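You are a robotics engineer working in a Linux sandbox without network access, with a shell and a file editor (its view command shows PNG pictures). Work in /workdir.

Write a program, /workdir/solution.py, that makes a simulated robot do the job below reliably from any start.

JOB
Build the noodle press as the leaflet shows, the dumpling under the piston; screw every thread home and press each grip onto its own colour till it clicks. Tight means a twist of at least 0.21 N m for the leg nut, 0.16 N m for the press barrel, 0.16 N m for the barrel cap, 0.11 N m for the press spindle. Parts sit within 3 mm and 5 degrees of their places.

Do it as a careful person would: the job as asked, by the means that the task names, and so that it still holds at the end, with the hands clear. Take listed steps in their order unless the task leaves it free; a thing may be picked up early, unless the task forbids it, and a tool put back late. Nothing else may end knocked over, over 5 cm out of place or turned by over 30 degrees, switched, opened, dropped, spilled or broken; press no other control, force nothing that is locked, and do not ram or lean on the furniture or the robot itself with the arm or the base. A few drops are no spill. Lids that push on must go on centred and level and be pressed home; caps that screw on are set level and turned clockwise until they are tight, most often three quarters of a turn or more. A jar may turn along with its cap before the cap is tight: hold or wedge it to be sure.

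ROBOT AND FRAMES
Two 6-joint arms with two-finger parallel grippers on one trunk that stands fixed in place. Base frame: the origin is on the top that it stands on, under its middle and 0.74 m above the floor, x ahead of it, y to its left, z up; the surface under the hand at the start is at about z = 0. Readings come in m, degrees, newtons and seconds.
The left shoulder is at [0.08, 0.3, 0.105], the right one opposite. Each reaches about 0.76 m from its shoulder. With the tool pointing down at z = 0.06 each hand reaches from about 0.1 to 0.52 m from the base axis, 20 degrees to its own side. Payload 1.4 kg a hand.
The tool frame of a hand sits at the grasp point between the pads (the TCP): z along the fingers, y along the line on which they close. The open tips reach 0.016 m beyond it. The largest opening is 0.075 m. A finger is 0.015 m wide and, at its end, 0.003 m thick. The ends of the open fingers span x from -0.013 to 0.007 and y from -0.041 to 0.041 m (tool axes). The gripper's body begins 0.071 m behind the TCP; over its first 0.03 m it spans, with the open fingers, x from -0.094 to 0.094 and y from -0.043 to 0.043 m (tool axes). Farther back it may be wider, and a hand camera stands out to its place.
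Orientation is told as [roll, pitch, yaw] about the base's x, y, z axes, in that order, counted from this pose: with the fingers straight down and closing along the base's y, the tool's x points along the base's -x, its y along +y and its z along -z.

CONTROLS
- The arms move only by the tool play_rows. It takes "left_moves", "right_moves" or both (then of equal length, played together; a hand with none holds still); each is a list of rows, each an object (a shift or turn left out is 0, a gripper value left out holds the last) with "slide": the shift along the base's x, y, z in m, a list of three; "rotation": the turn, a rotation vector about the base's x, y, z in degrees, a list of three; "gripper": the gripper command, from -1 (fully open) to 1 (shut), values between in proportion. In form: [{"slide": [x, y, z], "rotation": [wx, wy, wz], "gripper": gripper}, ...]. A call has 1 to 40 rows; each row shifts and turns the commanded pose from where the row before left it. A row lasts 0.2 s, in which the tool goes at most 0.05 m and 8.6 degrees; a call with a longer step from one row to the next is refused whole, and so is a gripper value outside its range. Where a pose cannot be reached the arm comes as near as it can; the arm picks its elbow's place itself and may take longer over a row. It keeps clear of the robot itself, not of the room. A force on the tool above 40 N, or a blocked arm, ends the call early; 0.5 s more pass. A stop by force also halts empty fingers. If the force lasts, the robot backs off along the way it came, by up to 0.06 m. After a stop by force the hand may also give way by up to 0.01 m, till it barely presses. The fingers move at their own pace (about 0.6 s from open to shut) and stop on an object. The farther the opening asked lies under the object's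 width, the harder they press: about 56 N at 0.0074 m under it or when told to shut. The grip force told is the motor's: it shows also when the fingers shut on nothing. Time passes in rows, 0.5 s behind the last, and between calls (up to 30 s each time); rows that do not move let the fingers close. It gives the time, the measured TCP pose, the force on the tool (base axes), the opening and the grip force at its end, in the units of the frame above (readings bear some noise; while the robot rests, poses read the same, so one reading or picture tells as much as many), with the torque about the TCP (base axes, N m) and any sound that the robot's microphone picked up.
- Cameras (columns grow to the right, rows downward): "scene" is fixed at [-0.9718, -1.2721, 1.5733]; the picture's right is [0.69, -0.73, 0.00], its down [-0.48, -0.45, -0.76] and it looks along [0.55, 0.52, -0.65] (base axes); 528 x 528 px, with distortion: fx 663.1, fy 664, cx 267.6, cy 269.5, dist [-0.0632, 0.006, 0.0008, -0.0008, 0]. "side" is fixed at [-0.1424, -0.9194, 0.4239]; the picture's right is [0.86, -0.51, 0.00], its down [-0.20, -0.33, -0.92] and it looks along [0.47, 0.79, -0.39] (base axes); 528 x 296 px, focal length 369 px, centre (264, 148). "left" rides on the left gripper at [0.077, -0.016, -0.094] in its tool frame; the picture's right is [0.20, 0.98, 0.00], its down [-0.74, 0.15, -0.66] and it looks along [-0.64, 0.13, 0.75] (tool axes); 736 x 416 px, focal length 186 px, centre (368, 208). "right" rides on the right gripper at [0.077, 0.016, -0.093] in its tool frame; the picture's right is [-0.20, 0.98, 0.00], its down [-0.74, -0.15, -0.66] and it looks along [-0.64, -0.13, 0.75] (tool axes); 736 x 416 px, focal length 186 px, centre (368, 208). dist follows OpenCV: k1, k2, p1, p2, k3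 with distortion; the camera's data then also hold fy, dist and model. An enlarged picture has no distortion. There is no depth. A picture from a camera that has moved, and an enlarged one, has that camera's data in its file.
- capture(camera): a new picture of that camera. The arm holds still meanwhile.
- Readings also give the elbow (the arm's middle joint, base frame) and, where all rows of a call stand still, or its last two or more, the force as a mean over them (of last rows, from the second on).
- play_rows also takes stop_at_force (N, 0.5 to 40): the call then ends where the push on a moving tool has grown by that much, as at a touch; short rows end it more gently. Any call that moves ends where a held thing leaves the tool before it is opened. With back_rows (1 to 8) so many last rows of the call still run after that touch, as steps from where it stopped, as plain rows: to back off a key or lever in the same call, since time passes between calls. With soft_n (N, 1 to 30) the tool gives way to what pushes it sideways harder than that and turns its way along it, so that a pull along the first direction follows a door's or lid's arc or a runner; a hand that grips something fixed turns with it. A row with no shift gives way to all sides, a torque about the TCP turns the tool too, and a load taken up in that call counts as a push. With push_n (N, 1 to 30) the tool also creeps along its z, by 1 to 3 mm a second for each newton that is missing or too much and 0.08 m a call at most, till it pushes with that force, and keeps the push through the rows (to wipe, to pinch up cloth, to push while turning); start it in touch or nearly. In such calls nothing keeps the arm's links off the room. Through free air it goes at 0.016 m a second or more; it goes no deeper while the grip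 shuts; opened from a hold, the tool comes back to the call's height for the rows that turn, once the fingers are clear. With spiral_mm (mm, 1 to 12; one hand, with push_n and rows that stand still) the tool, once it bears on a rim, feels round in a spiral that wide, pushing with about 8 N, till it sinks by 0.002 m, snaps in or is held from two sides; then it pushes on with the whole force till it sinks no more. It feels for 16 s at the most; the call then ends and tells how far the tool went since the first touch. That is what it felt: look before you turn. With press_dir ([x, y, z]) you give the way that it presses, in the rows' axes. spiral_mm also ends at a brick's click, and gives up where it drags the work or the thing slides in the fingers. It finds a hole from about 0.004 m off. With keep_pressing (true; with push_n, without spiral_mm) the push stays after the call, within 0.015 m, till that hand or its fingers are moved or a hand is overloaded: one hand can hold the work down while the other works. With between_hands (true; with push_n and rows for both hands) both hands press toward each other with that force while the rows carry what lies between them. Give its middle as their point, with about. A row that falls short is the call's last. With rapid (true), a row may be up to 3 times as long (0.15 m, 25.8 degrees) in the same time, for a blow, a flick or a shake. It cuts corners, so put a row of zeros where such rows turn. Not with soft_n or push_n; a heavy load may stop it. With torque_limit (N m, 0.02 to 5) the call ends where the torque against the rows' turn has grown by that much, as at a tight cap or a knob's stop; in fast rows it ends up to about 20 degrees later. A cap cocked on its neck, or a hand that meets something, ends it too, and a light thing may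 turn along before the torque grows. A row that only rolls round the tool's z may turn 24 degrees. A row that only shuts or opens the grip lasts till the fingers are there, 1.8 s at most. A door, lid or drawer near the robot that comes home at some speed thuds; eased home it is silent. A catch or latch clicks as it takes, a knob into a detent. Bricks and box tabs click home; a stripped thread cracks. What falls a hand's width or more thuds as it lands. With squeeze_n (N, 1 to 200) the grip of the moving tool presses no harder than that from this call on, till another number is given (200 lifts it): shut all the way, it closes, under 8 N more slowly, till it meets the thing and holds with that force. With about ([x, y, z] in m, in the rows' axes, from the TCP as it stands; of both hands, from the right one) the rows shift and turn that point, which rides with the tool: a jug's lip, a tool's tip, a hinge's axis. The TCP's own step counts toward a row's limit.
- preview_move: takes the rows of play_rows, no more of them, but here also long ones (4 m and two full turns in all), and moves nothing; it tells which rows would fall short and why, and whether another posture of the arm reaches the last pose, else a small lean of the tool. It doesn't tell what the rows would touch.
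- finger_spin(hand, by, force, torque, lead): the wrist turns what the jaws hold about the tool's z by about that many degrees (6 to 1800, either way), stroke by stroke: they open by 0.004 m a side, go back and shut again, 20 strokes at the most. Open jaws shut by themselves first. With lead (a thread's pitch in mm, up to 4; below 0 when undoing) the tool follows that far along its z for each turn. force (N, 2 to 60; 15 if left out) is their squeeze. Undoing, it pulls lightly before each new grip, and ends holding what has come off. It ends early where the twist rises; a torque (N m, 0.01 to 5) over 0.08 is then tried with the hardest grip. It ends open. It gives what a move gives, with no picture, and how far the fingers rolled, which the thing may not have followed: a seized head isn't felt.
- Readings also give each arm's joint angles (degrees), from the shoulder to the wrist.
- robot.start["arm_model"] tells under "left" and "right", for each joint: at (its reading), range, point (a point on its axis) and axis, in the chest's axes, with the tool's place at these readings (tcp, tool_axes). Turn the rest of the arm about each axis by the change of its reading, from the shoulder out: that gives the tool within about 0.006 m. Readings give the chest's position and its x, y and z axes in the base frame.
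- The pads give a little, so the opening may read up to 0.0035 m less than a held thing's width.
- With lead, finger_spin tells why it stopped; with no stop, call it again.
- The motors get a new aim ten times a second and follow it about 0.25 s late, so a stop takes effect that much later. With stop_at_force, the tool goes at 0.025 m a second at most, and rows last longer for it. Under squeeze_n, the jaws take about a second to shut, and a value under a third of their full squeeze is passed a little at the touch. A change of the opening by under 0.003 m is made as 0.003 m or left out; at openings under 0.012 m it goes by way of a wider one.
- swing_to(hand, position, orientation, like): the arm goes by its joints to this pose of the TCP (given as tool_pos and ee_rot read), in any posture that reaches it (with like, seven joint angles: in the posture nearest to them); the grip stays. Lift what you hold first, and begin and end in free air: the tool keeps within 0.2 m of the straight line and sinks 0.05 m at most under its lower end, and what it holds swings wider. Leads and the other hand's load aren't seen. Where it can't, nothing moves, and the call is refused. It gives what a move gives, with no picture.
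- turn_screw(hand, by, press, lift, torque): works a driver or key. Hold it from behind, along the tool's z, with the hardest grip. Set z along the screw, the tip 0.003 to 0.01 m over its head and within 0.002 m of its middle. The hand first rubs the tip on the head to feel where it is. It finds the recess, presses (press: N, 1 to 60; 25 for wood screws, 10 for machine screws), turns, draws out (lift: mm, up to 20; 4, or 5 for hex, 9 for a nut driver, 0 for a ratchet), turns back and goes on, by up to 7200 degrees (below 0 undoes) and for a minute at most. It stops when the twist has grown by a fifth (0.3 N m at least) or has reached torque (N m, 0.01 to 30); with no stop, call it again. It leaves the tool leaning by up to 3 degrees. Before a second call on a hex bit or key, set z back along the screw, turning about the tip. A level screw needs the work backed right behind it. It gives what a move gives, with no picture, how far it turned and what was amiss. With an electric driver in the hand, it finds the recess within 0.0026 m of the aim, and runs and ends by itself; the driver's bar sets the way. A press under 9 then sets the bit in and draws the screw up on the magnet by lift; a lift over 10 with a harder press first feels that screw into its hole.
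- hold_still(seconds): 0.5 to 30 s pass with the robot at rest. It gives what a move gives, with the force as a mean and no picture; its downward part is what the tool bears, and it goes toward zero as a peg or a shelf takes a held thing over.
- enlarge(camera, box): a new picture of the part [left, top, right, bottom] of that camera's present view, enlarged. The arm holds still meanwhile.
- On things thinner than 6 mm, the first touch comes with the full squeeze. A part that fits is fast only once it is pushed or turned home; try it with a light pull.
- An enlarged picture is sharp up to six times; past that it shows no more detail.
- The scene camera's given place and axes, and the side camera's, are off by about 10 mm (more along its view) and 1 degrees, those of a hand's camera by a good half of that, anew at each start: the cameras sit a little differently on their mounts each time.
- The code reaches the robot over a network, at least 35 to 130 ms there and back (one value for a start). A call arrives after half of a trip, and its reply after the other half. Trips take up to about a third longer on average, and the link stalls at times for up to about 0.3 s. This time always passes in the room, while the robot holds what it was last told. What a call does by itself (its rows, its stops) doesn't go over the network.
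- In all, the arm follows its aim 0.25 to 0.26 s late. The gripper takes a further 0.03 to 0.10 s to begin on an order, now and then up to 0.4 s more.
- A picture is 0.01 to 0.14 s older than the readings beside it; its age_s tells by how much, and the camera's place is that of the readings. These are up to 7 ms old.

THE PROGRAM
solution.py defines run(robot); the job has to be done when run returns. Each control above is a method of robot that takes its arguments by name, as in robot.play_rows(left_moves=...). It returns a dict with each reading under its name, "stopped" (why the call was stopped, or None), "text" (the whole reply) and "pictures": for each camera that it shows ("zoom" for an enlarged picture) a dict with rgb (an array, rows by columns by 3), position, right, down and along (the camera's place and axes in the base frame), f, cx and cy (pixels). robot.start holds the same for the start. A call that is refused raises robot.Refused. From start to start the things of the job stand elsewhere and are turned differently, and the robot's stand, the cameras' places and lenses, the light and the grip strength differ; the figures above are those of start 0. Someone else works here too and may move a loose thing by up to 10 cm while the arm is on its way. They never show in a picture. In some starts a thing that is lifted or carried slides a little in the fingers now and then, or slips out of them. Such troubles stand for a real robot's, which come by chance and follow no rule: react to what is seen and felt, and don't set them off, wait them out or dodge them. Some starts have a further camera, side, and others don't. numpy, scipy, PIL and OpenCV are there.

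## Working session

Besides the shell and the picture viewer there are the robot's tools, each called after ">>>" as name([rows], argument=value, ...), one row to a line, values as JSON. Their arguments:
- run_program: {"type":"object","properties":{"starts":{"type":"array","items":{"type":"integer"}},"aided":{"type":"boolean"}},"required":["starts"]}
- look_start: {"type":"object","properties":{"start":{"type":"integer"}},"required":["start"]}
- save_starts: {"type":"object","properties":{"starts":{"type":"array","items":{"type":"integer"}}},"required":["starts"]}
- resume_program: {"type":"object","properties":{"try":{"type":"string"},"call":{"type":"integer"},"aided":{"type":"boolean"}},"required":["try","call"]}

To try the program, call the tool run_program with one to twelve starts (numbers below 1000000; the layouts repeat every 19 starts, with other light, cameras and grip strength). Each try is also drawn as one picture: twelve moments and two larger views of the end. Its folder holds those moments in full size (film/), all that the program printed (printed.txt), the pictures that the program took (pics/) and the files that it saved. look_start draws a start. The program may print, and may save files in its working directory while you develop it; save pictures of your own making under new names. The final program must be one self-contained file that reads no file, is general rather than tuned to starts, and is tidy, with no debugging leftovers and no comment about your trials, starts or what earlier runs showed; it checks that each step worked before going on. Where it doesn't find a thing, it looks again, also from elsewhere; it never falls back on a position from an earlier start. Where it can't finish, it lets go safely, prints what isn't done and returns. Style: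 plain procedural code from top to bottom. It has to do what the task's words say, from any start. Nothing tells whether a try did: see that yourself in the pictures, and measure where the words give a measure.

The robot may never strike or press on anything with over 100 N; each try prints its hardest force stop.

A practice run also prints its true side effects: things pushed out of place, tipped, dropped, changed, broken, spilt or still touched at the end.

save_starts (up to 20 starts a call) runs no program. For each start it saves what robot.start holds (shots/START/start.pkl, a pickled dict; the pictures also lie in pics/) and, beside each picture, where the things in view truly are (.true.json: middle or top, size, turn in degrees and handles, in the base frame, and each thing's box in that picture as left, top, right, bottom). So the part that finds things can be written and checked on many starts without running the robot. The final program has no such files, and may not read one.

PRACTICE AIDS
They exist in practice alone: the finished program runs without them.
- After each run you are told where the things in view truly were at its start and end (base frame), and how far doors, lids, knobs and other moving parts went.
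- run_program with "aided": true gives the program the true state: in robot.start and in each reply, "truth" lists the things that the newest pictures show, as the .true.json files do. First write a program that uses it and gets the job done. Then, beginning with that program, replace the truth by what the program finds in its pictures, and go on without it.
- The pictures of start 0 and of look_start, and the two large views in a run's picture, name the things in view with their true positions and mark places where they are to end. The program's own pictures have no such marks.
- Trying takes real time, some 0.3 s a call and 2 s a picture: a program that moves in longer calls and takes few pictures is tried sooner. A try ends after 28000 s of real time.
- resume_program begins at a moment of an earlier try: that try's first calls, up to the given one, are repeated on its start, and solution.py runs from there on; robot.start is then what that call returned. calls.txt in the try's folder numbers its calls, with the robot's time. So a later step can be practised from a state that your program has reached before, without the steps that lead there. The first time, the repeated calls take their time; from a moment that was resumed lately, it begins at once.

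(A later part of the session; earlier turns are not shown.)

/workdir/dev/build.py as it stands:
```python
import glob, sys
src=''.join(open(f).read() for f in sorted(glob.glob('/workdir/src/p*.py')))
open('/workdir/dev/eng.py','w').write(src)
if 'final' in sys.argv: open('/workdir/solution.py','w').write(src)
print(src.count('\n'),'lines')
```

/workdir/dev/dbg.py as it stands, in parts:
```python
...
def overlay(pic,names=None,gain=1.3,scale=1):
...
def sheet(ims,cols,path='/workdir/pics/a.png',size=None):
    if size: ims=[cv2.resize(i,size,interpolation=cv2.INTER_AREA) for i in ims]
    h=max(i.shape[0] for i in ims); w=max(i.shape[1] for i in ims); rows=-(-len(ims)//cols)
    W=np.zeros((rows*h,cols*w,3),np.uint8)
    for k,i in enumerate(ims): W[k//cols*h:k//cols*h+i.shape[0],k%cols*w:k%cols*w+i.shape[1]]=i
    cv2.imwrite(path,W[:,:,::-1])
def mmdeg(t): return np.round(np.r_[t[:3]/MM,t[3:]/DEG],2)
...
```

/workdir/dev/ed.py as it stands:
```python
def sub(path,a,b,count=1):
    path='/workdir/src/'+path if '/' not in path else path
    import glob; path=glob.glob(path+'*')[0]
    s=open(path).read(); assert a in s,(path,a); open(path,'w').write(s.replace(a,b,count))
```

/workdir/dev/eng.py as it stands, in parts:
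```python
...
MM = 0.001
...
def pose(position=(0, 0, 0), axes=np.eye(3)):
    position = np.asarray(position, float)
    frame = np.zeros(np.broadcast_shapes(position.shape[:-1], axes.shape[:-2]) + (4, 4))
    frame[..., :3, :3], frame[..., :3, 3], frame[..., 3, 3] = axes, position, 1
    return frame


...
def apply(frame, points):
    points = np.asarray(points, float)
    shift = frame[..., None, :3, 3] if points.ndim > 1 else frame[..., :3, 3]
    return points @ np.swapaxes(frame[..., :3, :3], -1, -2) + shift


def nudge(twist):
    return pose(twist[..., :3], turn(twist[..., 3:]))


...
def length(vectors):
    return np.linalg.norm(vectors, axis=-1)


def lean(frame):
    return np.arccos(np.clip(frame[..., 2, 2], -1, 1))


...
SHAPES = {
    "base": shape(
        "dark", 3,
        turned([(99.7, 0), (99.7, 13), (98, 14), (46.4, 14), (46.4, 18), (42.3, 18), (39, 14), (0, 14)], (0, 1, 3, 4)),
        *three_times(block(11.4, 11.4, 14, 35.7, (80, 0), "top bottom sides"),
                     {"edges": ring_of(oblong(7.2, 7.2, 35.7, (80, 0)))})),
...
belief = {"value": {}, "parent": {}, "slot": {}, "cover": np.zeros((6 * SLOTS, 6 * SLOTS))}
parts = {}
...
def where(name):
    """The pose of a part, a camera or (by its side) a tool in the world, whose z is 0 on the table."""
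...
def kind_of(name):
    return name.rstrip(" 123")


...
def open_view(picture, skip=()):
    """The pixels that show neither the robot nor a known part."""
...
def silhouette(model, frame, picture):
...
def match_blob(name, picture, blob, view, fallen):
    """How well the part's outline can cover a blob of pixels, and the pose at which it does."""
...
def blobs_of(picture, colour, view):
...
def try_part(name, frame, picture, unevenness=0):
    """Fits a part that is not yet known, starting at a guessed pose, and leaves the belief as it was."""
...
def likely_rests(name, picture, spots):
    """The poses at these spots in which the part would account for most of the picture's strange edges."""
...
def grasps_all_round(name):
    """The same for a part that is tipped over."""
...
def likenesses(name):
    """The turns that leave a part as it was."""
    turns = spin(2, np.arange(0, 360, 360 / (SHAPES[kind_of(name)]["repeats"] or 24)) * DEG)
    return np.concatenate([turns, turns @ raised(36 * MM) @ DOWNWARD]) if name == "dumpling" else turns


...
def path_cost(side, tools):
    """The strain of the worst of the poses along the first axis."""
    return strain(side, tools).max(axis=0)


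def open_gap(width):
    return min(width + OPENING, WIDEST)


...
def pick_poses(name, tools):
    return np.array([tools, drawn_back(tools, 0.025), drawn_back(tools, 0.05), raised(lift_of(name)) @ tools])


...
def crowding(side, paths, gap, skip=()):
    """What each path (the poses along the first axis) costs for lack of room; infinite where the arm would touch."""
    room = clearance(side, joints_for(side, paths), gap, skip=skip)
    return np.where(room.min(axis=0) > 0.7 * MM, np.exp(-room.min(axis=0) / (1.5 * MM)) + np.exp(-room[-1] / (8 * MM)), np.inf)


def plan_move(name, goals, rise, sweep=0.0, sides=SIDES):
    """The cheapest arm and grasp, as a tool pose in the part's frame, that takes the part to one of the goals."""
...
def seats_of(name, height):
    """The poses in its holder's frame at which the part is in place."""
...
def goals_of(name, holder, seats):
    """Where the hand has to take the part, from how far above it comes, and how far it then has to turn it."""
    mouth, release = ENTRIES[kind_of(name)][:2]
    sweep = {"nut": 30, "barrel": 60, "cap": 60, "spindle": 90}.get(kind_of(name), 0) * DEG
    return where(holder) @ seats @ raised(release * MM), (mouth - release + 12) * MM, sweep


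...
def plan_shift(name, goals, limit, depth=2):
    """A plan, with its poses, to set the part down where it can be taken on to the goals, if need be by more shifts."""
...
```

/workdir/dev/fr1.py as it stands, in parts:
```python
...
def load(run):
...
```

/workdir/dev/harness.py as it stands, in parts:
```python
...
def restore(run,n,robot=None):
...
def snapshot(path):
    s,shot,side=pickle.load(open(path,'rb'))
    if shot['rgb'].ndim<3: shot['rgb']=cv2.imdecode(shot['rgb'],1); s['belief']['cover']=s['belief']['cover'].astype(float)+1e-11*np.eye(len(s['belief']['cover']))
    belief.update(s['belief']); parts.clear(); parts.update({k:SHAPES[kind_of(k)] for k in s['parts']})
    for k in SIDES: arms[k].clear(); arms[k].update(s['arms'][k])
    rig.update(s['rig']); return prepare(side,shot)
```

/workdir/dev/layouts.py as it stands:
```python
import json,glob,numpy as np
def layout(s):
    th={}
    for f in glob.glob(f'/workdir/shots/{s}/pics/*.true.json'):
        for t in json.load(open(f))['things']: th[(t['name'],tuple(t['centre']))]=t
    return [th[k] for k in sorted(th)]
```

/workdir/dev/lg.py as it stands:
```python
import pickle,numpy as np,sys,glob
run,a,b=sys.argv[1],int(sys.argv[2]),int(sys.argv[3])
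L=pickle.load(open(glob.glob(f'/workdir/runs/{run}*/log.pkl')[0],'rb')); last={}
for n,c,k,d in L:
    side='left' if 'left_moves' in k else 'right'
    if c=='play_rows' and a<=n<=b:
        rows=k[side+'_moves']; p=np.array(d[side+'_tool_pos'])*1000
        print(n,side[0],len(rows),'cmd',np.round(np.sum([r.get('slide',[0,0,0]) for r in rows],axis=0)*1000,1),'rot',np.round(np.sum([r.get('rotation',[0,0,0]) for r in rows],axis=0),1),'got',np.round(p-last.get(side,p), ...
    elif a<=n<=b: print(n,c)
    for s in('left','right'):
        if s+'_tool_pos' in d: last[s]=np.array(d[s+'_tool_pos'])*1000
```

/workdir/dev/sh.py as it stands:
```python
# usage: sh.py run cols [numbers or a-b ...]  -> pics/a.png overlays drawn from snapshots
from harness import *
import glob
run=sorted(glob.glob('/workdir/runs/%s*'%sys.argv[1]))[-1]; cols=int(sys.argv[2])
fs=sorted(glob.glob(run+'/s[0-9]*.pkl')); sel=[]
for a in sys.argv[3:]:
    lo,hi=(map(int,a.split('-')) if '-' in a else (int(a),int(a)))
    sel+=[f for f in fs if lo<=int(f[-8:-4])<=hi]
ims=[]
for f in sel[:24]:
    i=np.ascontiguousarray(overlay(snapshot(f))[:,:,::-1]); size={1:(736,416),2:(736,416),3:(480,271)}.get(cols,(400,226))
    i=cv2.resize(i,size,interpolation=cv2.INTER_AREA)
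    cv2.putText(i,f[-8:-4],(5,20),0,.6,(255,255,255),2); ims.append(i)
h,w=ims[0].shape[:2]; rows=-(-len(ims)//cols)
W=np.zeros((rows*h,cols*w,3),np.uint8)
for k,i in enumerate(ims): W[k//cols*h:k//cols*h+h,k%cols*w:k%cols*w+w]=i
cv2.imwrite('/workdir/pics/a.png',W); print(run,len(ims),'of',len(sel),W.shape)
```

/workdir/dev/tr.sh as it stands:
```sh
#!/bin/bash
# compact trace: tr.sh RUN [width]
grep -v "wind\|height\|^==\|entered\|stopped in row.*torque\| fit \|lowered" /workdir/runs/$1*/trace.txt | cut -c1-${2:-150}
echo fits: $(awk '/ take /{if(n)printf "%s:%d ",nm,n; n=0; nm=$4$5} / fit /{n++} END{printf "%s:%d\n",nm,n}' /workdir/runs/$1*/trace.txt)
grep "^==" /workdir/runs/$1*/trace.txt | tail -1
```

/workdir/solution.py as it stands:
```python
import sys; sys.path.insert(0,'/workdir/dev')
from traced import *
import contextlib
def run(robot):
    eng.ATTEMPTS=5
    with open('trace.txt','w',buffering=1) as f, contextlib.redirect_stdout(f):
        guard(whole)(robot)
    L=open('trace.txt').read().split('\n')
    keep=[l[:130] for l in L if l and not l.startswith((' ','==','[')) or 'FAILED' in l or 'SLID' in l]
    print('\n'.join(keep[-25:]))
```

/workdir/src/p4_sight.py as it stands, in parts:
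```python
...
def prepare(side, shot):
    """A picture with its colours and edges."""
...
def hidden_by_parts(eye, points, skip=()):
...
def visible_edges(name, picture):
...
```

View /workdir/pics/a.png

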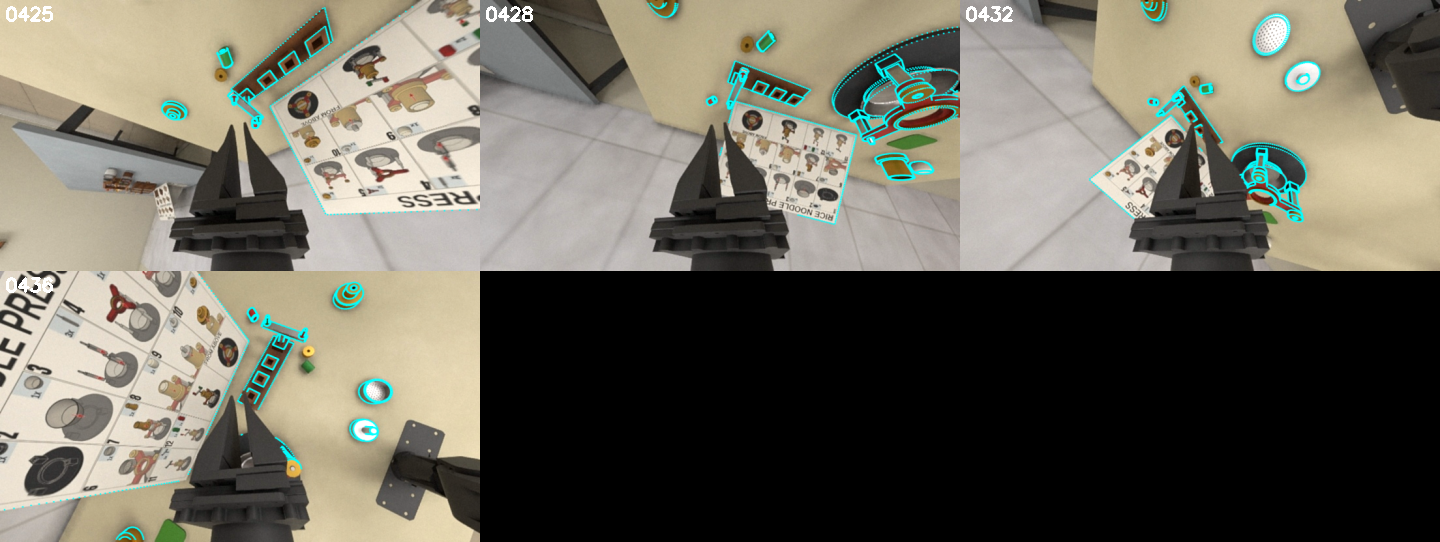

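```bash
cd /workdir && ls runs/067*/pics | sed -n '/42[5-9]/p' | head; cat dev/raw.py; ls runs/067*/pics | wc -l; cat dev/dbg.py | head -40
```

```text
427_zoom.json
427_zoom.png
# usage: raw.py run cols calls... -> pics/a.png raw pictures
from harness import *
import glob
run=sorted(glob.glob('/workdir/runs/%s*'%sys.argv[1]))[-1]; cols=int(sys.argv[2])
ims=[]
for a in sys.argv[3:]:
    p=snapshot(run+'/s%04d.pkl'%int(a)); i=cv2.convertScaleAbs(p['rgb'],alpha=1.3); cv2.putText(i,a,(5,20),0,.6,(255,255,255),2); ims.append(i)
sheet(ims,cols)
440
import pickle, numpy as np, cv2
import eng
from eng import *
NAMES={'press base':'base','noodle dish':'dish','press leg':'leg','press top plate':'plate','noodle die':'die','rice dumpling':'dumpling','press piston':'piston','leg nut':'nut','press barrel':'barrel','barrel cap':'cap','press spindle':'spindle','red spindle grip':'red grip','green spindle grip':'green grip'}
def truth_poses(truth):
    out={}
    for t in truth:
        if t['name'] not in NAMES: continue
        k=NAMES[t['name']]; R=spin(2,t['yaw']*DEG); c=np.array(t['centre'],float)
        if 'grip' in k and t['tilt']>45: T=pose([c[0],c[1],0.0102])@R@spin(1,90*DEG)@raised(-0.014)
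        else: T=pose([c[0],c[1],max(t['foot_top_z'][0],0)])@R
        if k=='plate': T=T@pose([0,-0.02,0])
        if k in('leg','nut'): k+=' %d'%(1+sum(n.startswith(k) for n in out))
        out[k]=T
    return out
def read_q(reply,side):
    ax=Rotation.from_euler("xyz",reply[side+"_ee_rot"],degrees=True).as_matrix()
    return solve_chain(pose(np.array(reply[side+"_tool_pos"])-ROOT[side],ax)@DOWNWARD)
def overlay(pic,names=None,gain=1.3,scale=1):
    im=cv2.convertScaleAbs(pic['rgb'],alpha=gain); im=cv2.resize(im,None,fx=scale,fy=scale,interpolation=cv2.INTER_CUBIC)
    C=inverse(where(pic['side']+' camera'))
    for n in names or parts:
        if not parts[n]['edges']: continue
        s,_=visible_edges(n,pic)
        if not len(s): continue
        u=(pixels_of(pic,apply(C@where(n),s[:,:3]))+.5)*scale-.5
        for p in u: cv2.circle(im,(int(p[0]*16),int(p[1]*16)),10,(0,255,255),-1,cv2.LINE_AA,4)
    return im
def sheet(ims,cols,path='/workdir/pics/a.png',size=None):
    if size: ims=[cv2.resize(i,size,interpolation=cv2.INTER_AREA) for i in ims]
    h=max(i.shape[0] for i in ims); w=max(i.shape[1] for i in ims); rows=-(-len(ims)//cols)
    W=np.zeros((rows*h,cols*w,3),np.uint8)
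    for k,i in enumerate(ims): W[k//cols*h:k//cols*h+i.shape[0],k%cols*w:k%cols*w+i.shape[1]]=i
    cv2.imwrite(path,W[:,:,::-1])
def mmdeg(t): return np.round(np.r_[t[:3]/MM,t[3:]/DEG],2)
np.set_printoptions(suppress=True,linewidth=200,precision=3)
```

```bash
cd /workdir && ls runs/067*/pics | grep png | tr '\n' ' ' | cut -c1-3000 | tail -c 1500; echo; ls runs/067*/pics | grep png | tail -3; sed -n '420,430p' runs/067*/calls.txt | cut -c1-150
```

```text
ht.png 313_zoom.png 319_zoom.png 325_zoom.png 328_zoom.png 333_zoom.png 343_zoom.png 344_zoom.png 350_zoom.png 356_zoom.png 361_zoom.png 367_zoom.png 375_zoom.png 391_right.png 392_zoom.png 395_zoom.png 398_zoom.png 401_zoom.png 405_zoom.png 414_zoom.png 415_zoom.png 421_zoom.png 427_zoom.png 432_zoom.png 438_zoom.png 444_zoom.png 458_right.png 459_zoom.png 463_zoom.png 467_zoom.png 469_zoom.png 475_right.png 476_zoom.png 478_right.png 479_zoom.png 482_right.png 483_zoom.png 486_right.png 487_zoom.png 489_right.png 490_zoom.png 491_zoom.png 492_zoom.png 493_zoom.png 494_zoom.png 496_zoom.png 497_zoom.png 499_right.png 500_zoom.png 503_right.png 504_zoom.png 507_right.png 508_zoom.png 511_right.png 512_zoom.png 514_right.png 515_zoom.png 518_right.png 519_zoom.png 523_right.png 524_zoom.png 525_zoom.png 526_zoom.png 527_zoom.png 528_zoom.png 529_zoom.png 531_zoom.png 532_zoom.png 541_right.png 542_zoom.png 543_zoom.png 545_right.png 546_zoom.png 549_right.png 550_zoom.png 553_right.png 554_zoom.png 556_right.png 557_zoom.png 559_right.png 560_zoom.png 563_right.png 564_zoom.png 567_right.png 568_zoom.png 571_right.png 575_right.png 576_zoom.png 577_zoom.png 579_zoom.png 580_zoom.png 582_right.png 583_zoom.png 585_right.png 586_zoom.png 589_right.png 590_zoom.png 593_right.png 595_right.png 596_zoom.png 598_right.png 600_right.png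 602_right.png 603_zoom.png 606_right.png 609_right.png 610_zoom.png 613_right.png 614_zoom.png 615_zoom.png 617_zoom.png 618_zoom.png 628_right.png 

617_zoom.png
618_zoom.png
628_right.png
420 667.0 s enlarge
421 670.7 s play_rows
422 671.7 s play_rows
423 673.2 s play_rows
424 674.8 s play_rows
425 674.9 s capture
426 675.5 s enlarge
427 678.8 s play_rows
428 678.9 s capture
429 679.7 s enlarge
430 680.4 s preview_move
```

```bash
cd /workdir && cat > dev/pic.py <<'E'
from harness import *
import glob
def run_dir(run): return sorted(glob.glob('/workdir/runs/%s*'%run))[-1]
_c={}
def shots(run):
    """call number -> (side, shot)"""
    if run not in _c:
        d=run_dir(run); log=pickle.load(open(d+'/log.pkl','rb'))
        fs=sorted(glob.glob(d+'/pics/*.png'),key=lambda f:int(os.path.basename(f).split('_')[0])); fs=[f for f in fs if not os.path.basename(f).startswith('000')]
        calls=[(n,kw,r) for n,c,kw,r in log if c in('capture','enlarge')]
        assert len(fs)==len(calls),(len(fs),len(calls))
        _c[run]={n:(kw['camera'],list(r['pictures'].values())[0],f) for (n,kw,r),f in zip(calls,fs)}
    return _c[run]
def pic(run,n):
    side,meta,f=shots(run)[n]; return prepare(side,meta|{'rgb':cv2.imread(f)[:,:,::-1].copy()})
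E
cat > /tmp/t1.py <<'E'
import sys; sys.path.insert(0,'/workdir/dev')
from pic import *
ims=[]
for n in (425,428,432,436,439):
    p=snapshot(run_dir('067')+'/s%04d.pkl'%n); p=pic('067',n)
    view=open_view(p).astype(np.uint8)
    z=pic('067',n+1)
    for blob in blobs_of(p,'brass',view):
        o,f,tip=match_blob('nut 3',p,blob,view,True); print(n,blob.sum(),'%.2f'%o,tip,None if f is None else apply(f,SHAPES['nut']['middle']).round(3))
        if o>.45:
            for k in range(3):
                r=try_part('nut 3',f,z,6); print('    ',r and (round(r['match'],2),round(r['extent']),round(r['surprise'],1),mmdeg(r['change'])))
    ims.append(overlay(z))
sheet(ims,2)
E
python /tmp/t1.py
```

```text
425 270 0.82 90 [ 0.334 -0.464  0.014]
     (np.float64(0.33), 595, np.float64(3.3), array([ -0.34,  -0.42,  -0.22, -19.74,  -1.68,  -0.05]))
     (np.float64(0.3), 573, np.float64(2.5), array([  4.34,  -8.92,  -3.78, -11.88,  -6.54,  -0.63]))
     (np.float64(0.25), 575, np.float64(2.6), array([  4.43,  -8.69,  -3.51, -12.11,  -7.43,  -0.39]))
428 341 0.80 90 [ 0.332 -0.467  0.014]
     (np.float64(0.38), 421, np.float64(1.7), array([-0.26, -7.42,  2.82,  4.18,  8.42, -0.73]))
     (np.float64(0.41), 418, np.float64(1.7), array([-0.25, -7.47,  3.06,  3.57,  8.76, -1.01]))
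     (np.float64(0.37), 397, np.float64(1.6), array([ 0.5 , -9.79,  4.04, -2.02,  6.02, -0.25]))
432 170 0.79 90 [ 0.332 -0.467  0.014]
     (np.float64(0.36), 387, np.float64(2.8), array([  2.49,   3.35,  -2.58,  13.89, -10.25,  -0.24]))
     (np.float64(0.34), 332, np.float64(2.3), array([-4.69, -5.78,  0.7 ,  4.7 , 13.54, -1.21]))
     (np.float64(0.42), 397, np.float64(3.6), array([ 2.87,  5.2 , -1.39, 19.94, -9.24, -0.16]))
436 215 0.81 90 [ 0.335 -0.464  0.014]
     (np.float64(0.38), 547, np.float64(2.8), array([ -1.2 ,  -5.45,  -2.62, -16.15,   0.05,  -1.57]))
     (np.float64(0.41), 547, np.float64(2.8), array([ -1.38,  -5.65,  -3.04, -16.47,  -0.04,  -1.45]))
     (np.float64(0.38), 547, np.float64(2.8), array([ -1.08,  -5.4 ,  -2.47, -16.57,  -0.23,  -1.14]))
439 417 0.82 90 [ 0.333 -0.464  0.014]
     (np.float64(0.42), 449, np.float64(3.1), array([ -1.95, -10.22,   7.78,  13.13,  -6.46,  -0.54]))
     (np.float64(0.4), 449, np.float64(3.4), array([-1.78, -9.57,  7.14, 15.92, -6.88, -0.72]))
     (np.float64(0.32), 449, np.float64(3.5), array([-1.72, -9.07,  6.37, 17.03, -6.94, -1.48]))
```

```bash
cd /workdir && PYTHONPATH=dev python - <<'E'
from ed import sub
sub('p6','''    """How well the part's outline can cover a blob of pixels, and the pose at which it does."""''','''    """For each way that the part can rest: how well its outline can cover a blob of pixels, and at which pose."""''')
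sub('p6','''    best = (0.0, None, 0)
    for tip, frame in resting_poses''','''    best = {}
    for tip, frame in resting_poses''')
sub('p6','''            best = max(best, (overlap, frame, tip), key=lambda one: one[0])
''','''            if overlap > best.get(tip, [0])[0]:
                best[tip] = overlap, frame, tip
''')
sub('p6','''own_middle, height)) @ frame
    return best
''','''own_middle, height)) @ frame
    return list(best.values())
''')
sub('p6','''            guesses = [(name, *match_blob(name, picture, blob, view, fallen)) for name in names]
            guesses = [guess for guess in guesses if guess[1] > 0.45]
''','''            guesses = [(name, *rest) for name in names for rest in match_blob(name, picture, blob, view, fallen) if rest[0] > 0.45]
''')
sub('p6','''    guesses = [match_blob("base", picture, blob, view, False)[:2] for blob in blobs_of(picture, "dark", view)
               if blob.sum() > 1500]
''','''    guesses = [rest[:2] for blob in blobs_of(picture, "dark", view) if blob.sum() > 1500
               for rest in match_blob("base", picture, blob, view, False)]
''')
E
python dev/build.py; ls runs/*/c[0-9]*.pkl | cut -d/ -f2 | uniq -c
cat > /tmp/t1.py <<'E'
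import sys; sys.path.insert(0,'/workdir/dev')
from pic import *
for n in (425,428,432,436,439):
    p=snapshot(run_dir('067')+'/s%04d.pkl'%n); p=pic('067',n)
    view=open_view(p).astype(np.uint8)
    z=pic('067',n+1)
    for blob in blobs_of(p,'brass',view):
      for o,f,tip in match_blob('nut 3',p,blob,view,True):
        print(n,blob.sum(),'%.2f'%o,tip,apply(f,SHAPES['nut']['middle']).round(3),end=' ')
        r=try_part('nut 3',f,z,6); print('    ',r and '%.2f %d %.1f'%(r['match'],r['extent'],r['surprise']))
for f in sorted(glob.glob('/workdir/runs/*/c[0-9]*.pkl')):
    st=pickle.load(open(f,'rb'))[0]; name,spots,truth=st['comb']
    if SHAPES[kind_of(name)]['colour']=='pale': continue
    p=snapshot(f); g=likely_rests(name,p,spots); out=[]
    tr=[np.array(t['centre']) for t in truth if NAMES.get(t['name'])==kind_of(name)]
    for s,fr in g:
        if s>.45:
            r=try_part(name,fr,p,9)
            if r and r['match']>.5:
                ff=fr@nudge(r['change']); m=silhouette(SHAPES[kind_of(name)],ff,p)>0
                mid=apply(ff,SHAPES[kind_of(name)]['middle'])
                out.append('%.2f share %.2f d%.0f'%(r['match'],p['masks'][SHAPES[kind_of(name)]['colour']][m].mean(),min([length(mid-t) for t in tr] or [9])/MM))
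    if out: print(f[14:],name,out)
E
python /tmp/t1.py
```

```text
2504 lines
      2 063_start1
     11 067_start4
425 270 0.75 0 [ 0.335 -0.467  0.007]      0.80 584 0.5
425 270 0.82 90 [ 0.334 -0.464  0.014]      0.24 580 2.7
425 270 0.76 180 [ 0.335 -0.468  0.007]      0.73 491 0.5
428 341 0.74 0 [ 0.335 -0.467  0.007]      0.81 587 0.5
428 341 0.80 90 [ 0.332 -0.467  0.014]      0.41 418 1.7
428 341 0.75 180 [ 0.336 -0.467  0.007]      0.71 498 0.3
432 170 0.65 0 [ 0.335 -0.467  0.007]      0.84 544 0.7
432 170 0.79 90 [ 0.332 -0.467  0.014]      0.35 397 3.5
432 170 0.67 180 [ 0.337 -0.468  0.007]      0.81 458 0.7
436 215 0.71 0 [ 0.334 -0.469  0.007]      0.78 573 0.8
436 215 0.81 90 [ 0.335 -0.464  0.014]      0.37 546 2.8
436 215 0.73 180 [ 0.334 -0.47   0.007]      0.78 482 1.2
439 417 0.76 0 [ 0.334 -0.468  0.007]      0.78 614 0.6
439 417 0.82 90 [ 0.333 -0.464  0.014]      0.46 449 3.2
439 417 0.79 180 [ 0.334 -0.469  0.007]      0.70 506 0.6
067_start4/c0444.pkl nut 3 ['0.54 share 0.00 d57', '0.52 share 0.00 d57']
067_start4/c0476.pkl nut 3 ['0.51 share 0.00 d74']
067_start4/c0477.pkl nut 3 ['0.74 share 0.00 d43', '0.56 share 0.00 d60']
067_start4/c0478.pkl nut 3 ['0.67 share 0.00 d81', '0.83 share 0.01 d86', '0.61 share 0.00 d84']
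067_start4/c0524.pkl nut 3 ['0.62 share 0.00 d87', '0.64 share 0.00 d92', '0.76 share 0.00 d102', '0.53 share 0.00 d89']
067_start4/c0561.pkl nut 3 ['0.57 share 0.00 d105', '0.64 share 0.00 d102', '0.57 share 0.01 d105']
```

```bash
cd /workdir && PYTHONPATH=dev python - <<'E'
from ed import sub
sub('p6','''def try_part(name, frame, picture, unevenness=0):''','''def shows_colour(model, frame, picture):
    """Whether a fair share of what the part would cover at this pose has its colour."""
    masks = picture["masks"] | {"pale": ~(picture["masks"]["warm"] | picture["masks"]["green"])}
    covered = masks[model["colour"]][silhouette(model, frame, picture) > 0]
    return covered.sum() > 0.2 * len(covered)


def try_part(name, frame, picture, unevenness=0):''')
sub('p6','''    middle = apply(frame @ nudge(result["change"]) if result else frame, parts[name]["middle"])
    if name != "base" and hidden_by_parts(where(picture["side"] + " camera")[:3, 3], middle[None], [name])[0]:
        result = None
''','''    fitted, eye = frame @ nudge(result["change"]) if result else frame, where(picture["side"] + " camera")[:3, 3]
    hidden = name != "base" and hidden_by_parts(eye, apply(fitted, [parts[name]["middle"]]), [name])[0]
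    if hidden or not shows_colour(parts[name], fitted, picture):
        result = None
''')
E
python dev/build.py; cat > /tmp/t2.py <<'E'
import sys; sys.path.insert(0,'/workdir/dev')
from pic import *
import collections
R=collections.defaultdict(list)
for run in ('066','067','065'):
  for f in sorted(glob.glob(run_dir(run)+'/s[0-9]*.pkl'))[:70:2]:
    p=snapshot(f)
    for n in parts:
        if belief['parent'][n] in (None,'rack') and parts[n]['edges'] and n!='leaflet':
            s,_=visible_edges(n,p)
            m=silhouette(parts[n],where(n),p)>0
            if len(s)>60 and m.sum()>300:
                masks = p["masks"] | {"pale": ~(p["masks"]["warm"] | p["masks"]["green"])}
                R[kind_of(n)].append(masks[parts[n]['colour']][m].mean())
for k,v in R.items(): print(k,len(v),np.percentile(v,[0,10,50]).round(2))
E
python /tmp/t2.py
```

```text
2512 lines
base 40 [0.32 0.36 0.73]
nut 38 [0.58 0.72 0.81]
cap 14 [0.41 0.46 0.61]
piston 10 [1. 1. 1.]
rack 42 [0.14 0.44 0.74]
die 11 [1. 1. 1.]
plate 18 [0.27 0.44 0.62]
dumpling 13 [0.2  0.94 1.  ]
dish 4 [1. 1. 1.]
leg 48 [0.71 0.78 0.82]
barrel 14 [0.18 0.39 0.77]
spindle 28 [0.67 0.7  0.75]
red grip 8 [0.   0.17 0.66]
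green grip 11 [0.7  0.77 0.86]
```

>>> run_program(starts=[5], aided=true)

```text
start 5: the program ran to its end; ended at 705 s after 414 calls; force stops 0; side effects: none; picture: runs/068_start5/film.png
truly, at the start (base frame, m): press base middle [0.318, -0.158, 0.018], turned -94.0 degrees; noodle dish middle [0.41, 0.27, 0.014], turned 161.0 degrees; press leg middle [0.404, -0.359, 0.054], turned -92.0 degrees; press leg middle [0.402, -0.409, 0.054], turned -92.0 degrees; press leg middle [0.399, -0.459, 0.054], turned -92.0 degrees; press top plate middle [0.329, 0.099, 0.009], turned -171.0 degrees; noodle die middle [0.483, -0.108, 0.008], turned 168.0 degrees; rice dumpling middle [0.473, 0.008, 0.018], turned -119.0 degrees; press piston middle [0.274, -0.422, 0.015], turned -62.0 degrees; leg nut middle [0.321, -0.322, 0.007], turned 72.0 degrees; leg nut middle [0.482, -0.201, 0.007], turned -42.0 degrees; leg nut middle [0.475, -0.583, 0.007], turned -58.0 degrees; press barrel middle [0.589, 0.18, 0.039], turned 101.0 degrees; barrel cap middle [0.497, -0.378, 0.014], turned -124.0 degrees; press spindle middle [0.397, -0.519, 0.046], turned -2.0 degrees; red spindle grip middle [0.142, -0.155, 0.011], turned -94.0 degrees
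truly, at the end (base frame, m): press base middle [0.318, -0.158, 0.018], turned -94.0 degrees; noodle dish middle [0.318, -0.158, 0.028], turned 120.0 degrees; press leg middle [0.397, -0.164, 0.062], turned -94.0 degrees; press leg middle [0.273, -0.224, 0.062], turned -34.0 degrees; press top plate middle [0.307, -0.174, 0.093], turned 146.0 degrees; noodle die middle [0.483, -0.108, 0.008], turned 168.0 degrees; rice dumpling middle [0.473, 0.008, 0.018], turned -119.0 degrees; press piston middle [0.274, -0.422, 0.015], turned -62.0 degrees; leg nut middle [0.4, -0.263, 0.007], turned -176.0 degrees; leg nut middle [0.283, -0.086, 0.101], turned -20.0 degrees; leg nut middle [0.475, -0.583, 0.007], turned -58.0 degrees; press barrel middle [0.589, 0.18, 0.039], turned 101.0 degrees; barrel cap middle [0.497, -0.378, 0.014], turned -124.0 degrees; press spindle middle [0.397, -0.519, 0.046], turned -3.0 degrees; red spindle grip middle [0.142, -0.155, 0.011], turned -94.0 degrees; green spindle grip middle [0.166, -0.206, 0.011], turned 17.0 degrees
   [114 t155] SLID dish 0.76 [ 1.7 -0.6  4.2 -5.3 -1.1  1.8]
nut 2: it slipped out of the hand
nut 2: no grasp was found
nut 2: no grasp was found
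nut 2: no grasp was found
nut 2: no grasp was found
[413 t697] FAILED nut 2 [([0.4, -0.263], -176.0, 180, 0.0)]
Not done: nut 2, nut 3, die, barrel, dumpling, piston, cap, spindle, red grip, green grip
```

```bash
cd /workdir && dev/tr.sh 068 170
```

```text
  gauge [-7.11 -4.51  0.89] median 1.8 missing: []
[100 t134] take dish left cost 1.84 placing 1.67 tilt 33 [ 0.396  0.274 -0.   ]
   [114 t155] SLID dish 0.76 [ 1.7 -0.6  4.2 -5.3 -1.1  1.8]
[127 t173] DONE dish [([0.318, -0.158], 120.0, 0, 0.014)]
[127 t173] take leg 1 right cost 0.70 placing 0.34 tilt 8 [ 0.399 -0.354  0.005]
[161 t222] DONE leg 1 [([0.283, -0.086], -64.0, 0, 0.014)]
[161 t222] take leg 2 right cost 0.66 placing 0.39 tilt 15 [ 0.4   -0.409  0.004]
[197 t272] DONE leg 2 [([0.398, -0.164], -94.0, 0, 0.014)]
[197 t272] take leg 3 right cost 0.76 placing 0.34 tilt 8 [ 0.397 -0.46   0.005]
[227 t313] DONE leg 3 [([0.273, -0.224], -34.0, 0, 0.014)]
[227 t313] take plate right cost 1.62 placing 0.72 tilt 23 [ 0.319  0.119 -0.   ]
[263 t366] DONE plate [([0.306, -0.175], 145.0, 0, 0.084)]
[263 t366] take nut 1 right cost 0.85 placing 0.40 tilt 15 [ 0.479 -0.201 -0.   ]
   [325 t506] tighten nut 1 [-3.0, -124.0, 101.0, -94.0]
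   [336 t522] tightened True twist 0.56 F[-1 -3  0] T0.56 g24.8 [-3.0, -124.0, 101.0, -94.0]
[338 t524] DONE nut 1 [([0.283, -0.086], -20.0, 0, 0.094)]
[338 t524] take nut 2 right cost 0.68 placing 0.45 tilt 15 [ 0.318 -0.323 -0.   ]
   [354] TROUBLE in order
nut 2: it slipped out of the hand
[356 t548] find nut 2
   [361 t553] looked from elsewhere nut 2 0.75 [([0.4, -0.263], -176.0, 180, 0.0)]
   [362 t553] way round nut 2 0.75
   [362 t553] way round nut 2 0.68
[362 t553] found nut 2 [ 0.396 -0.264  0.015] lean 180 [([0.4, -0.263], -176.0, 180, 0.0)]
nut 2: no grasp was found
nut 2: no grasp was found
nut 2: no grasp was found
nut 2: no grasp was found
[413 t697] FAILED nut 2 [([0.4, -0.263], -176.0, 180, 0.0)]
Not done: nut 2, nut 3, die, barrel, dumpling, piston, cap, spindle, red grip, green grip
fits: dishleft:2 leg1:1 leg2:1 leg3:1 plateright:1 nut1:1 nut2:0
== [414] end  sim 705 real 940 (waiting 709)
```

```bash
cd /workdir && python dev/lg.py 068 362 413 | cut -c1-120 | awk '{print $2}' | sort | uniq -c; python dev/sh.py 068 2 356-362; cat > /tmp/t3.py <<'E'
import sys; sys.path.insert(0,'/workdir/dev')
from plantest import *
restore('068',413)
name='nut 2'; rig['unrest']=0
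print(where(name).round(3), where('base')[:3,3], where('rack')[:3,3], where('leaflet')[:3,3])
seats=seats_of(name,80.4); goals=goals_of(name,'leg 2',seats)
t=time.time(); print(plan_move(name,*goals),time.time()-t)
grasps,widths,dis=grasps_all_round(name)
tg=likenesses(name)[None]@grasps[:,None]; picks=pick_poses(name,where(name)@tg)
for side in SIDES:
    c=path_cost(side,picks)
    for k in range(len(grasps)):
        cc=c[k]+crowding(side,picks[:3,k],open_gap(widths[k]))
        if np.isfinite(c[k]).any() and k<50: print(side,k,'lean %.0f'%(lean(where(name)@grasps[k]@DOWNWARD)/DEG),np.isfinite(c[k]).sum(),np.isfinite(cc).sum(),'%.1f'%cc.min())
E
python /tmp/t3.py
```

```text
      1 enlarge
      1 l
     46 preview_move
      4 r
/workdir/runs/068_start5 2 of 2 (416, 1472, 3)
[[ 0.996  0.085  0.007  0.396]
 [ 0.085 -0.996 -0.001 -0.264]
 [ 0.007  0.001 -1.     0.015]
 [ 0.     0.     0.     1.   ]] [ 0.313 -0.158 -0.   ] [ 0.399 -0.441 -0.003] [ 0.557 -0.149  0.001]
None 0.3660085201263428
right 0 lean 0 16 0 inf
right 1 lean 7 15 0 inf
right 2 lean 15 15 0 inf
right 3 lean 22 11 0 inf
right 43 lean 38 6 0 inf
right 44 lean 30 8 0 inf
right 45 lean 23 9 0 inf
right 46 lean 15 12 0 inf
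right 47 lean 8 17 0 inf
```

View /workdir/pics/a.png

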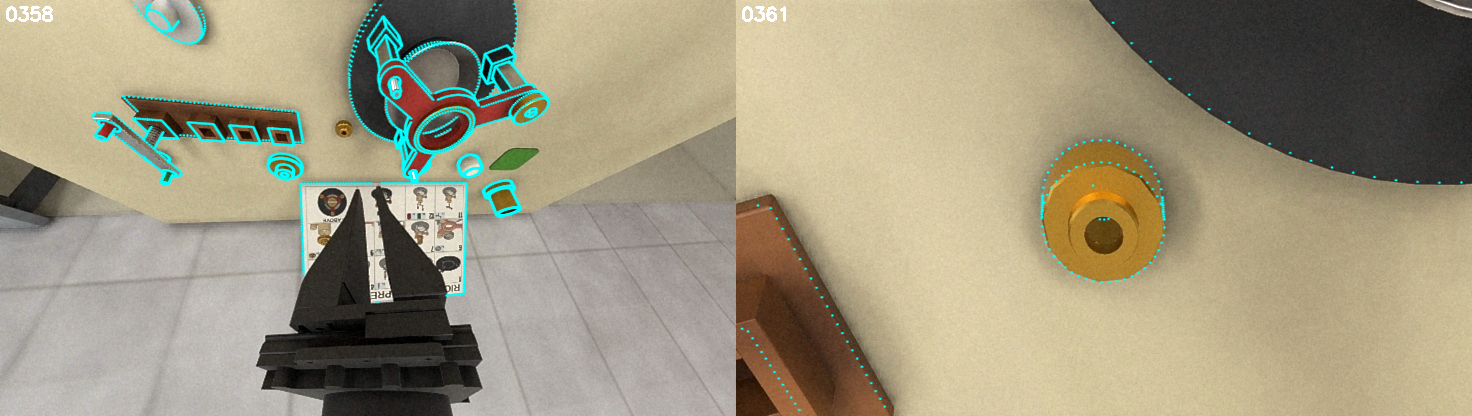

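```bash
cd /workdir && cat src/p2_shapes.py | sed -n 95,236p
```

```text
        *three_times(block(11.4, 11.4, 14, 35.7, (80, 0), "top bottom sides"),
                     {"edges": ring_of(oblong(7.2, 7.2, 35.7, (80, 0)))})),
    "dish": shape("pale", 0, turned([(0, 0), (38, 0), (55.7, 28), (36, 2), (0, 2)], (1, 2), (1,))),
    "leg": shape(
        "pale", 4, block(7, 7, 0, 70.4, shown="top bottom sides"), turned([(4, 70.4), (4, 95), (3, 96), (0, 96)], (2,), (0,))),
    "plate": shape(
        "red", 3,
        turned([(20.7, 0), (39, 0), (39, 10), (31.3, 10), (31.3, 17), (27.6, 17), (27.6, 10), (20.7, 10), (20.7, 0)], (4, 5)),
        *three_times(
            block(23.5, 13, 0, 10, (56.5, 0)), turned([(13, 0), (13, 10), (5, 10), (5, 0), (13, 0)], (2,), at=(80, 0)),
            {"edges": [one for z in (0, 10) for one in (
                arc(13, z, (80, 0), (-90, 90)), arc(39, z, span=(23, 97)),
                line((38, 13, z), (80, 13, z)), line((38, -13, z), (80, -13, z)))]})),
    "nut": shape("brass", 0, turned([(4.2, 0), (9, 0), (9, 4), (13.8, 4), (13.8, 13.7), (4.2, 14), (4.2, 0)], (3, 4, 5), (3,))),
    "die": shape("pale", 0, turned([(0, 0), (27, 0), (27, 15), (24.5, 15), (24.5, 3), (0, 3)], (1, 2, 3), (1,))),
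    "barrel": shape("brass", 0, turned(
        [(31.5, 0), (35.6, 0), (35.6, 17.1), (27.5, 19.1), (27.5, 78), (24.7, 78), (24.7, 15), (31.5, 15), (31.5, 0)],
        (1, 2, 3, 4, 5), (1, 3))),
    "dumpling": shape("pale", 0, turned(
        [(0, 0), (15.8, 0), (20.2, 6), (21, 18), (20.2, 30), (15.8, 36), (0, 36)], (1, 2, 3, 4, 5), (1, 2, 3, 4))),
    "piston": shape(
        "pale", 0, turned([(0, 0), (24, 0), (24, 10), (8, 10), (8, 29), (7, 30), (0, 30)], (1, 2, 5), (1, 3))),
    "cap": shape("brass", 0, turned(
        [(28, 0), (30.7, 0.3), (30.7, 10.4), (30.7, 12.6), (29.8, 13.5), (15.5, 13.5), (15.5, 26.3), (15, 26.8), (6.2, 26.8),
         (6.2, 10), (28, 10), (28, 0)], (1, 2, 3, 5, 6, 8), (1, 5))),
    "spindle": shape(
        "pale", 1, rounded_block(52, 7.9, 52.1, 60.9, 2), turned([(0, 0), (4.8, 0), (5.8, 1.5), (5.8, 52)], (1,), (2,)),
        *[turned([(7.4, 61.3), (3.87, 61.3), (3.87, 78.1), (3, 79), (0, 79)], (0, 3), (1,), (x, 0)) for x in PIN_X.values()]),
    "red grip": grip_shape("red"),
    "green grip": grip_shape("green"),
    "rack": shape(
        "brown", 2, block(30, 105, 0, 6, shown="top"), *[block(15.5, 15.5, 6, 28, (0, y), "top") for y in RACK_SLOTS]),
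    "leaflet": shape(
        "pale", 1, solid([(x, y, z) for y in (-213, 213) for x, z in ((0, 0), (157, 266), (190, 0))]),
        {"edges": ring_of([(0, -213, 3), (0, 213, 3), (157, 213, 266), (157, -213, 266)])}),
    "pole": shape("dark", 0, turned([(47, 0), (47, 90), (22, 110), (22, 380), (80, 420), (80, 600)])),
    "mount": shape("dark", 2, block(39, 103, 0, 10)),
}
PAD = np.array([0, 0, 9 * MM])
FINGER = faces_of(np.array(
    [(x, y, z) for x, z, thick in ((7.5, 16, 3), (-7, 16, 3), (-62, -40, 18), (-62, -60, 24), (7.5, -60, 24))
     for y in (0, thick)]) * MM)


def finger_balls():
    """Balls (x, y, z, radius) that fill the finger on the tool's +y side when the hand is shut."""
    balls = []
    for z, radius in ((14, 2), (9, 2.3), (3, 3), (-5, 4), (-15, 5.5), (-28, 8), (-44, 11)):
        back = z - 21 + 1.3 * radius
        balls += [(x, radius, z, radius) for x in np.linspace(7 - radius, back, 3 + int((7 - back) / (3 * radius)))]
    return np.array(balls + [(x, 12, -58, 13) for x in (-4, -30, -56, -82)]) * MM


FINGER_BALLS = finger_balls()
PALM_BALLS = np.array([(x, y, -75, 16) for x in (-82, -57, -32, -7) for y in (-29, 0, 29)]
                      + [(-44, 0, z, 36) for z in (-105, -135, -165)] + [(-78, 0, -98, 20)]) * MM
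CAMERA_BALLS = np.array([(10, 0, -118, 16), (45, 0, -115, 16), (85, -16, -108, 20), (85, 16, -108, 20)]) * MM
ARM_BALLS = {
    0: np.array([(0, 0, -60, 55), (10, 0, 0, 55)]) * MM,
    1: np.array([(0, 0, z, 42) for z in (70, 120, 170, 220, 264)]) * MM,
    2: np.array([(20, 0, 50, 42)] + [(x, 0, 60, 36) for x in (70, 115, 160, 205, 245)]) * MM,
    3: np.array([(0, 0, -40, 42), (20, 0, -74, 42), (-20, 0, -74, 42)]) * MM,
}


def hand_balls(gap):
    finger = FINGER_BALLS + [0, gap / 2, 0, 0]
    return np.vstack([finger, finger * [1, -1, 1, 1], PALM_BALLS, CAMERA_BALLS])


def moved_balls(frames, balls):
    centres = apply(frames, balls[:, :3])
    return np.concatenate([centres, np.broadcast_to(balls[:, 3:], centres.shape[:-1] + (1,))], axis=-1)


def distance_to(model, points):
    """From points in a part's frame to its surface."""
    nearest = np.full(len(points), 9.0)
    for faces in model["solids"]:
        nearest = np.minimum(nearest, (points @ faces[:, :3].T + faces[:, 3]).max(axis=1))
    for x, y, r0, z0, r1, z1 in model["skins"]:
        r, z = np.hypot(points[:, 0] - x, points[:, 1] - y) - r0, points[:, 2] - z0
        share = np.clip((r * (r1 - r0) + z * (z1 - z0)) / ((r1 - r0) ** 2 + (z1 - z0) ** 2), 0, 1)
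        nearest = np.minimum(nearest, np.hypot(r - share * (r1 - r0), z - share * (z1 - z0)))
    return nearest


def behind_solid(faces, eye, rays, ends, swell=-0.2 * MM):
    slopes = rays @ faces[:, :3].T + 1e-12
    crossings = (swell - faces[:, 3] - faces[:, :3] @ eye) / slopes
    entry = np.where(slopes < 0, crossings, 0).max(axis=1)
    return entry < np.minimum(np.where(slopes > 0, crossings, 9).min(axis=1), ends)


def behind_part(model, eye, points):
    """Which points a part hides from the eye, all in the part's frame."""
    rays = points - eye
    ends = 1 - 1.2 * MM / length(rays)
    hidden = np.zeros(len(points), bool)
    for faces in model["solids"]:
        hidden |= behind_solid(faces, eye, rays, ends)
    with np.errstate(all="ignore"):
        for x, y, r0, z0, r1, z1 in model["skins"]:
            start = eye - [x, y, 0]
            if z0 == z1:
                share = (z0 - start[2]) / rays[:, 2]
                r = length(start[:2] + share[:, None] * rays[:, :2])
                hidden |= (share > 0) & (share < ends) & (r >= min(r0, r1)) & (r < max(r0, r1) - 0.2 * MM)
                continue
            slope = (r1 - r0) / (z1 - z0)
            r = r0 - 0.2 * MM + slope * (start[2] - z0)
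            a = rays[:, 0] ** 2 + rays[:, 1] ** 2 - (slope * rays[:, 2]) ** 2
            b = rays[:, :2] @ start[:2] - r * slope * rays[:, 2]
            root = np.sqrt(b * b - a * (start[:2] @ start[:2] - r * r))
            for share in ((-b - root) / a, (-b + root) / a):
                z = start[2] + share * rays[:, 2]
                hidden |= (share > 0) & (share < ends) & (z > min(z0, z1)) & (z < max(z0, z1))
    return hidden


def behind_balls(balls, eye, points):
    rays, offsets = points - eye, balls[:, :3] - eye
    along = rays @ offsets.T / length(rays)[:, None]
    across = length(offsets) ** 2 - along**2
    return ((along > 0) & (along < length(rays)[:, None]) & (across < balls[:, 3] ** 2)).any(axis=1)


def outline(model, eye):
    """The edge samples of a part as seen from the eye, and the number of the edge that each lies on."""
    edges = list(model["edges"])
    for x, y, r0, z0, r1, z1 in model["walls"]:
        cosine = (r0 + (r1 - r0) / (z1 - z0) * (eye[2] - z0)) / np.hypot(eye[0] - x, eye[1] - y)
        if abs(cosine) < 0.999:
            for angle in np.arctan2(eye[1] - y, eye[0] - x) + np.arccos(cosine) * np.array([-1, 1]):
                ends = [np.array([x + r * np.cos(angle), y + r * np.sin(angle), z]) / MM for r, z in ((r0, z0), (r1, z1))]
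                edges.append(line(*ends))
    for first, last, outward, radius in model["fillets"]:
        normal = np.cross(last - first, eye / MM - first)
        normal *= radius * np.sign(normal @ outward) / length(normal)
        if (normal * outward).min() >= 0:
            edges.append(line(first + normal, last + normal))
    return np.vstack(edges), np.repeat(np.arange(len(edges)), [len(one) for one in edges])
```

```bash
cd /workdir && cat > /tmp/t3.py <<'E'
import sys; sys.path.insert(0,'/workdir/dev')
from plantest import *
restore('068',413)
name='nut 2'; rig['unrest']=0
seats=seats_of(name,80.4); goals=goals_of(name,'leg 2',seats)
grasps,widths,dis=grasps_all_round(name)
tg=likenesses(name)[None]@grasps[:,None]; picks=pick_poses(name,where(name)@tg)
for side in SIDES:
    c=path_cost(side,picks)
    for k in range(len(grasps)):
        cc=c[k]+crowding(side,picks[:3,k],open_gap(widths[k]))
        if np.isfinite(cc).any(): print(side,k,'lean %.0f'%(lean(where(name)@grasps[k]@DOWNWARD)/DEG),np.isfinite(c[k]).sum(),np.isfinite(cc).sum(),'%.1f'%cc.min())
t=time.time(); p,f=plan_shift(name,goals,np.inf); print(p,f is not None and lean(f[0])/DEG,time.time()-t)
E
python /tmp/t3.py; python dev/lg.py 068 362 413 | cut -c1-150 | head -8; python - <<'E'
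import pickle
L=pickle.load(open('/workdir/runs/068_start5/log.pkl','rb'))
for n,c,kw,d in L:
    if n>362 and c=='preview_move' and n<372: print(n,d['text'][:300])
E
```

```text
right 50 lean 0 16 10 0.6
right 100 lean 0 16 11 0.2
right 101 lean 7 15 5 0.2
right 102 lean 15 15 7 0.3
right 103 lean 22 14 7 0.4
right 104 lean 30 13 7 0.6
right 145 lean 23 8 4 0.9
right 146 lean 15 11 6 0.7
right 147 lean 8 17 12 0.6
None False 34.64981555938721
362 enlarge
363 r 1 cmd [0 0 0] rot [0 0 0] got [0.  0.1 0.1] F [-2.9, -0.8, -2.6] gap 0.032  {'squeeze_n': 200} 
364 preview_move
365 r 1 cmd [0 0 0] rot [0 0 0] got [-0.5 -0.6 -0.4] F [2.4, -0.2, 1.8] gap 0.045  {'squeeze_n': 200} 
366 preview_move
367 preview_move
368 preview_move
369 preview_move
364 every row is in reach
366 every row is in reach
367 every row is in reach
368 every row is in reach
369 every row is in reach
370 every row is in reach
371 every row is in reach
```

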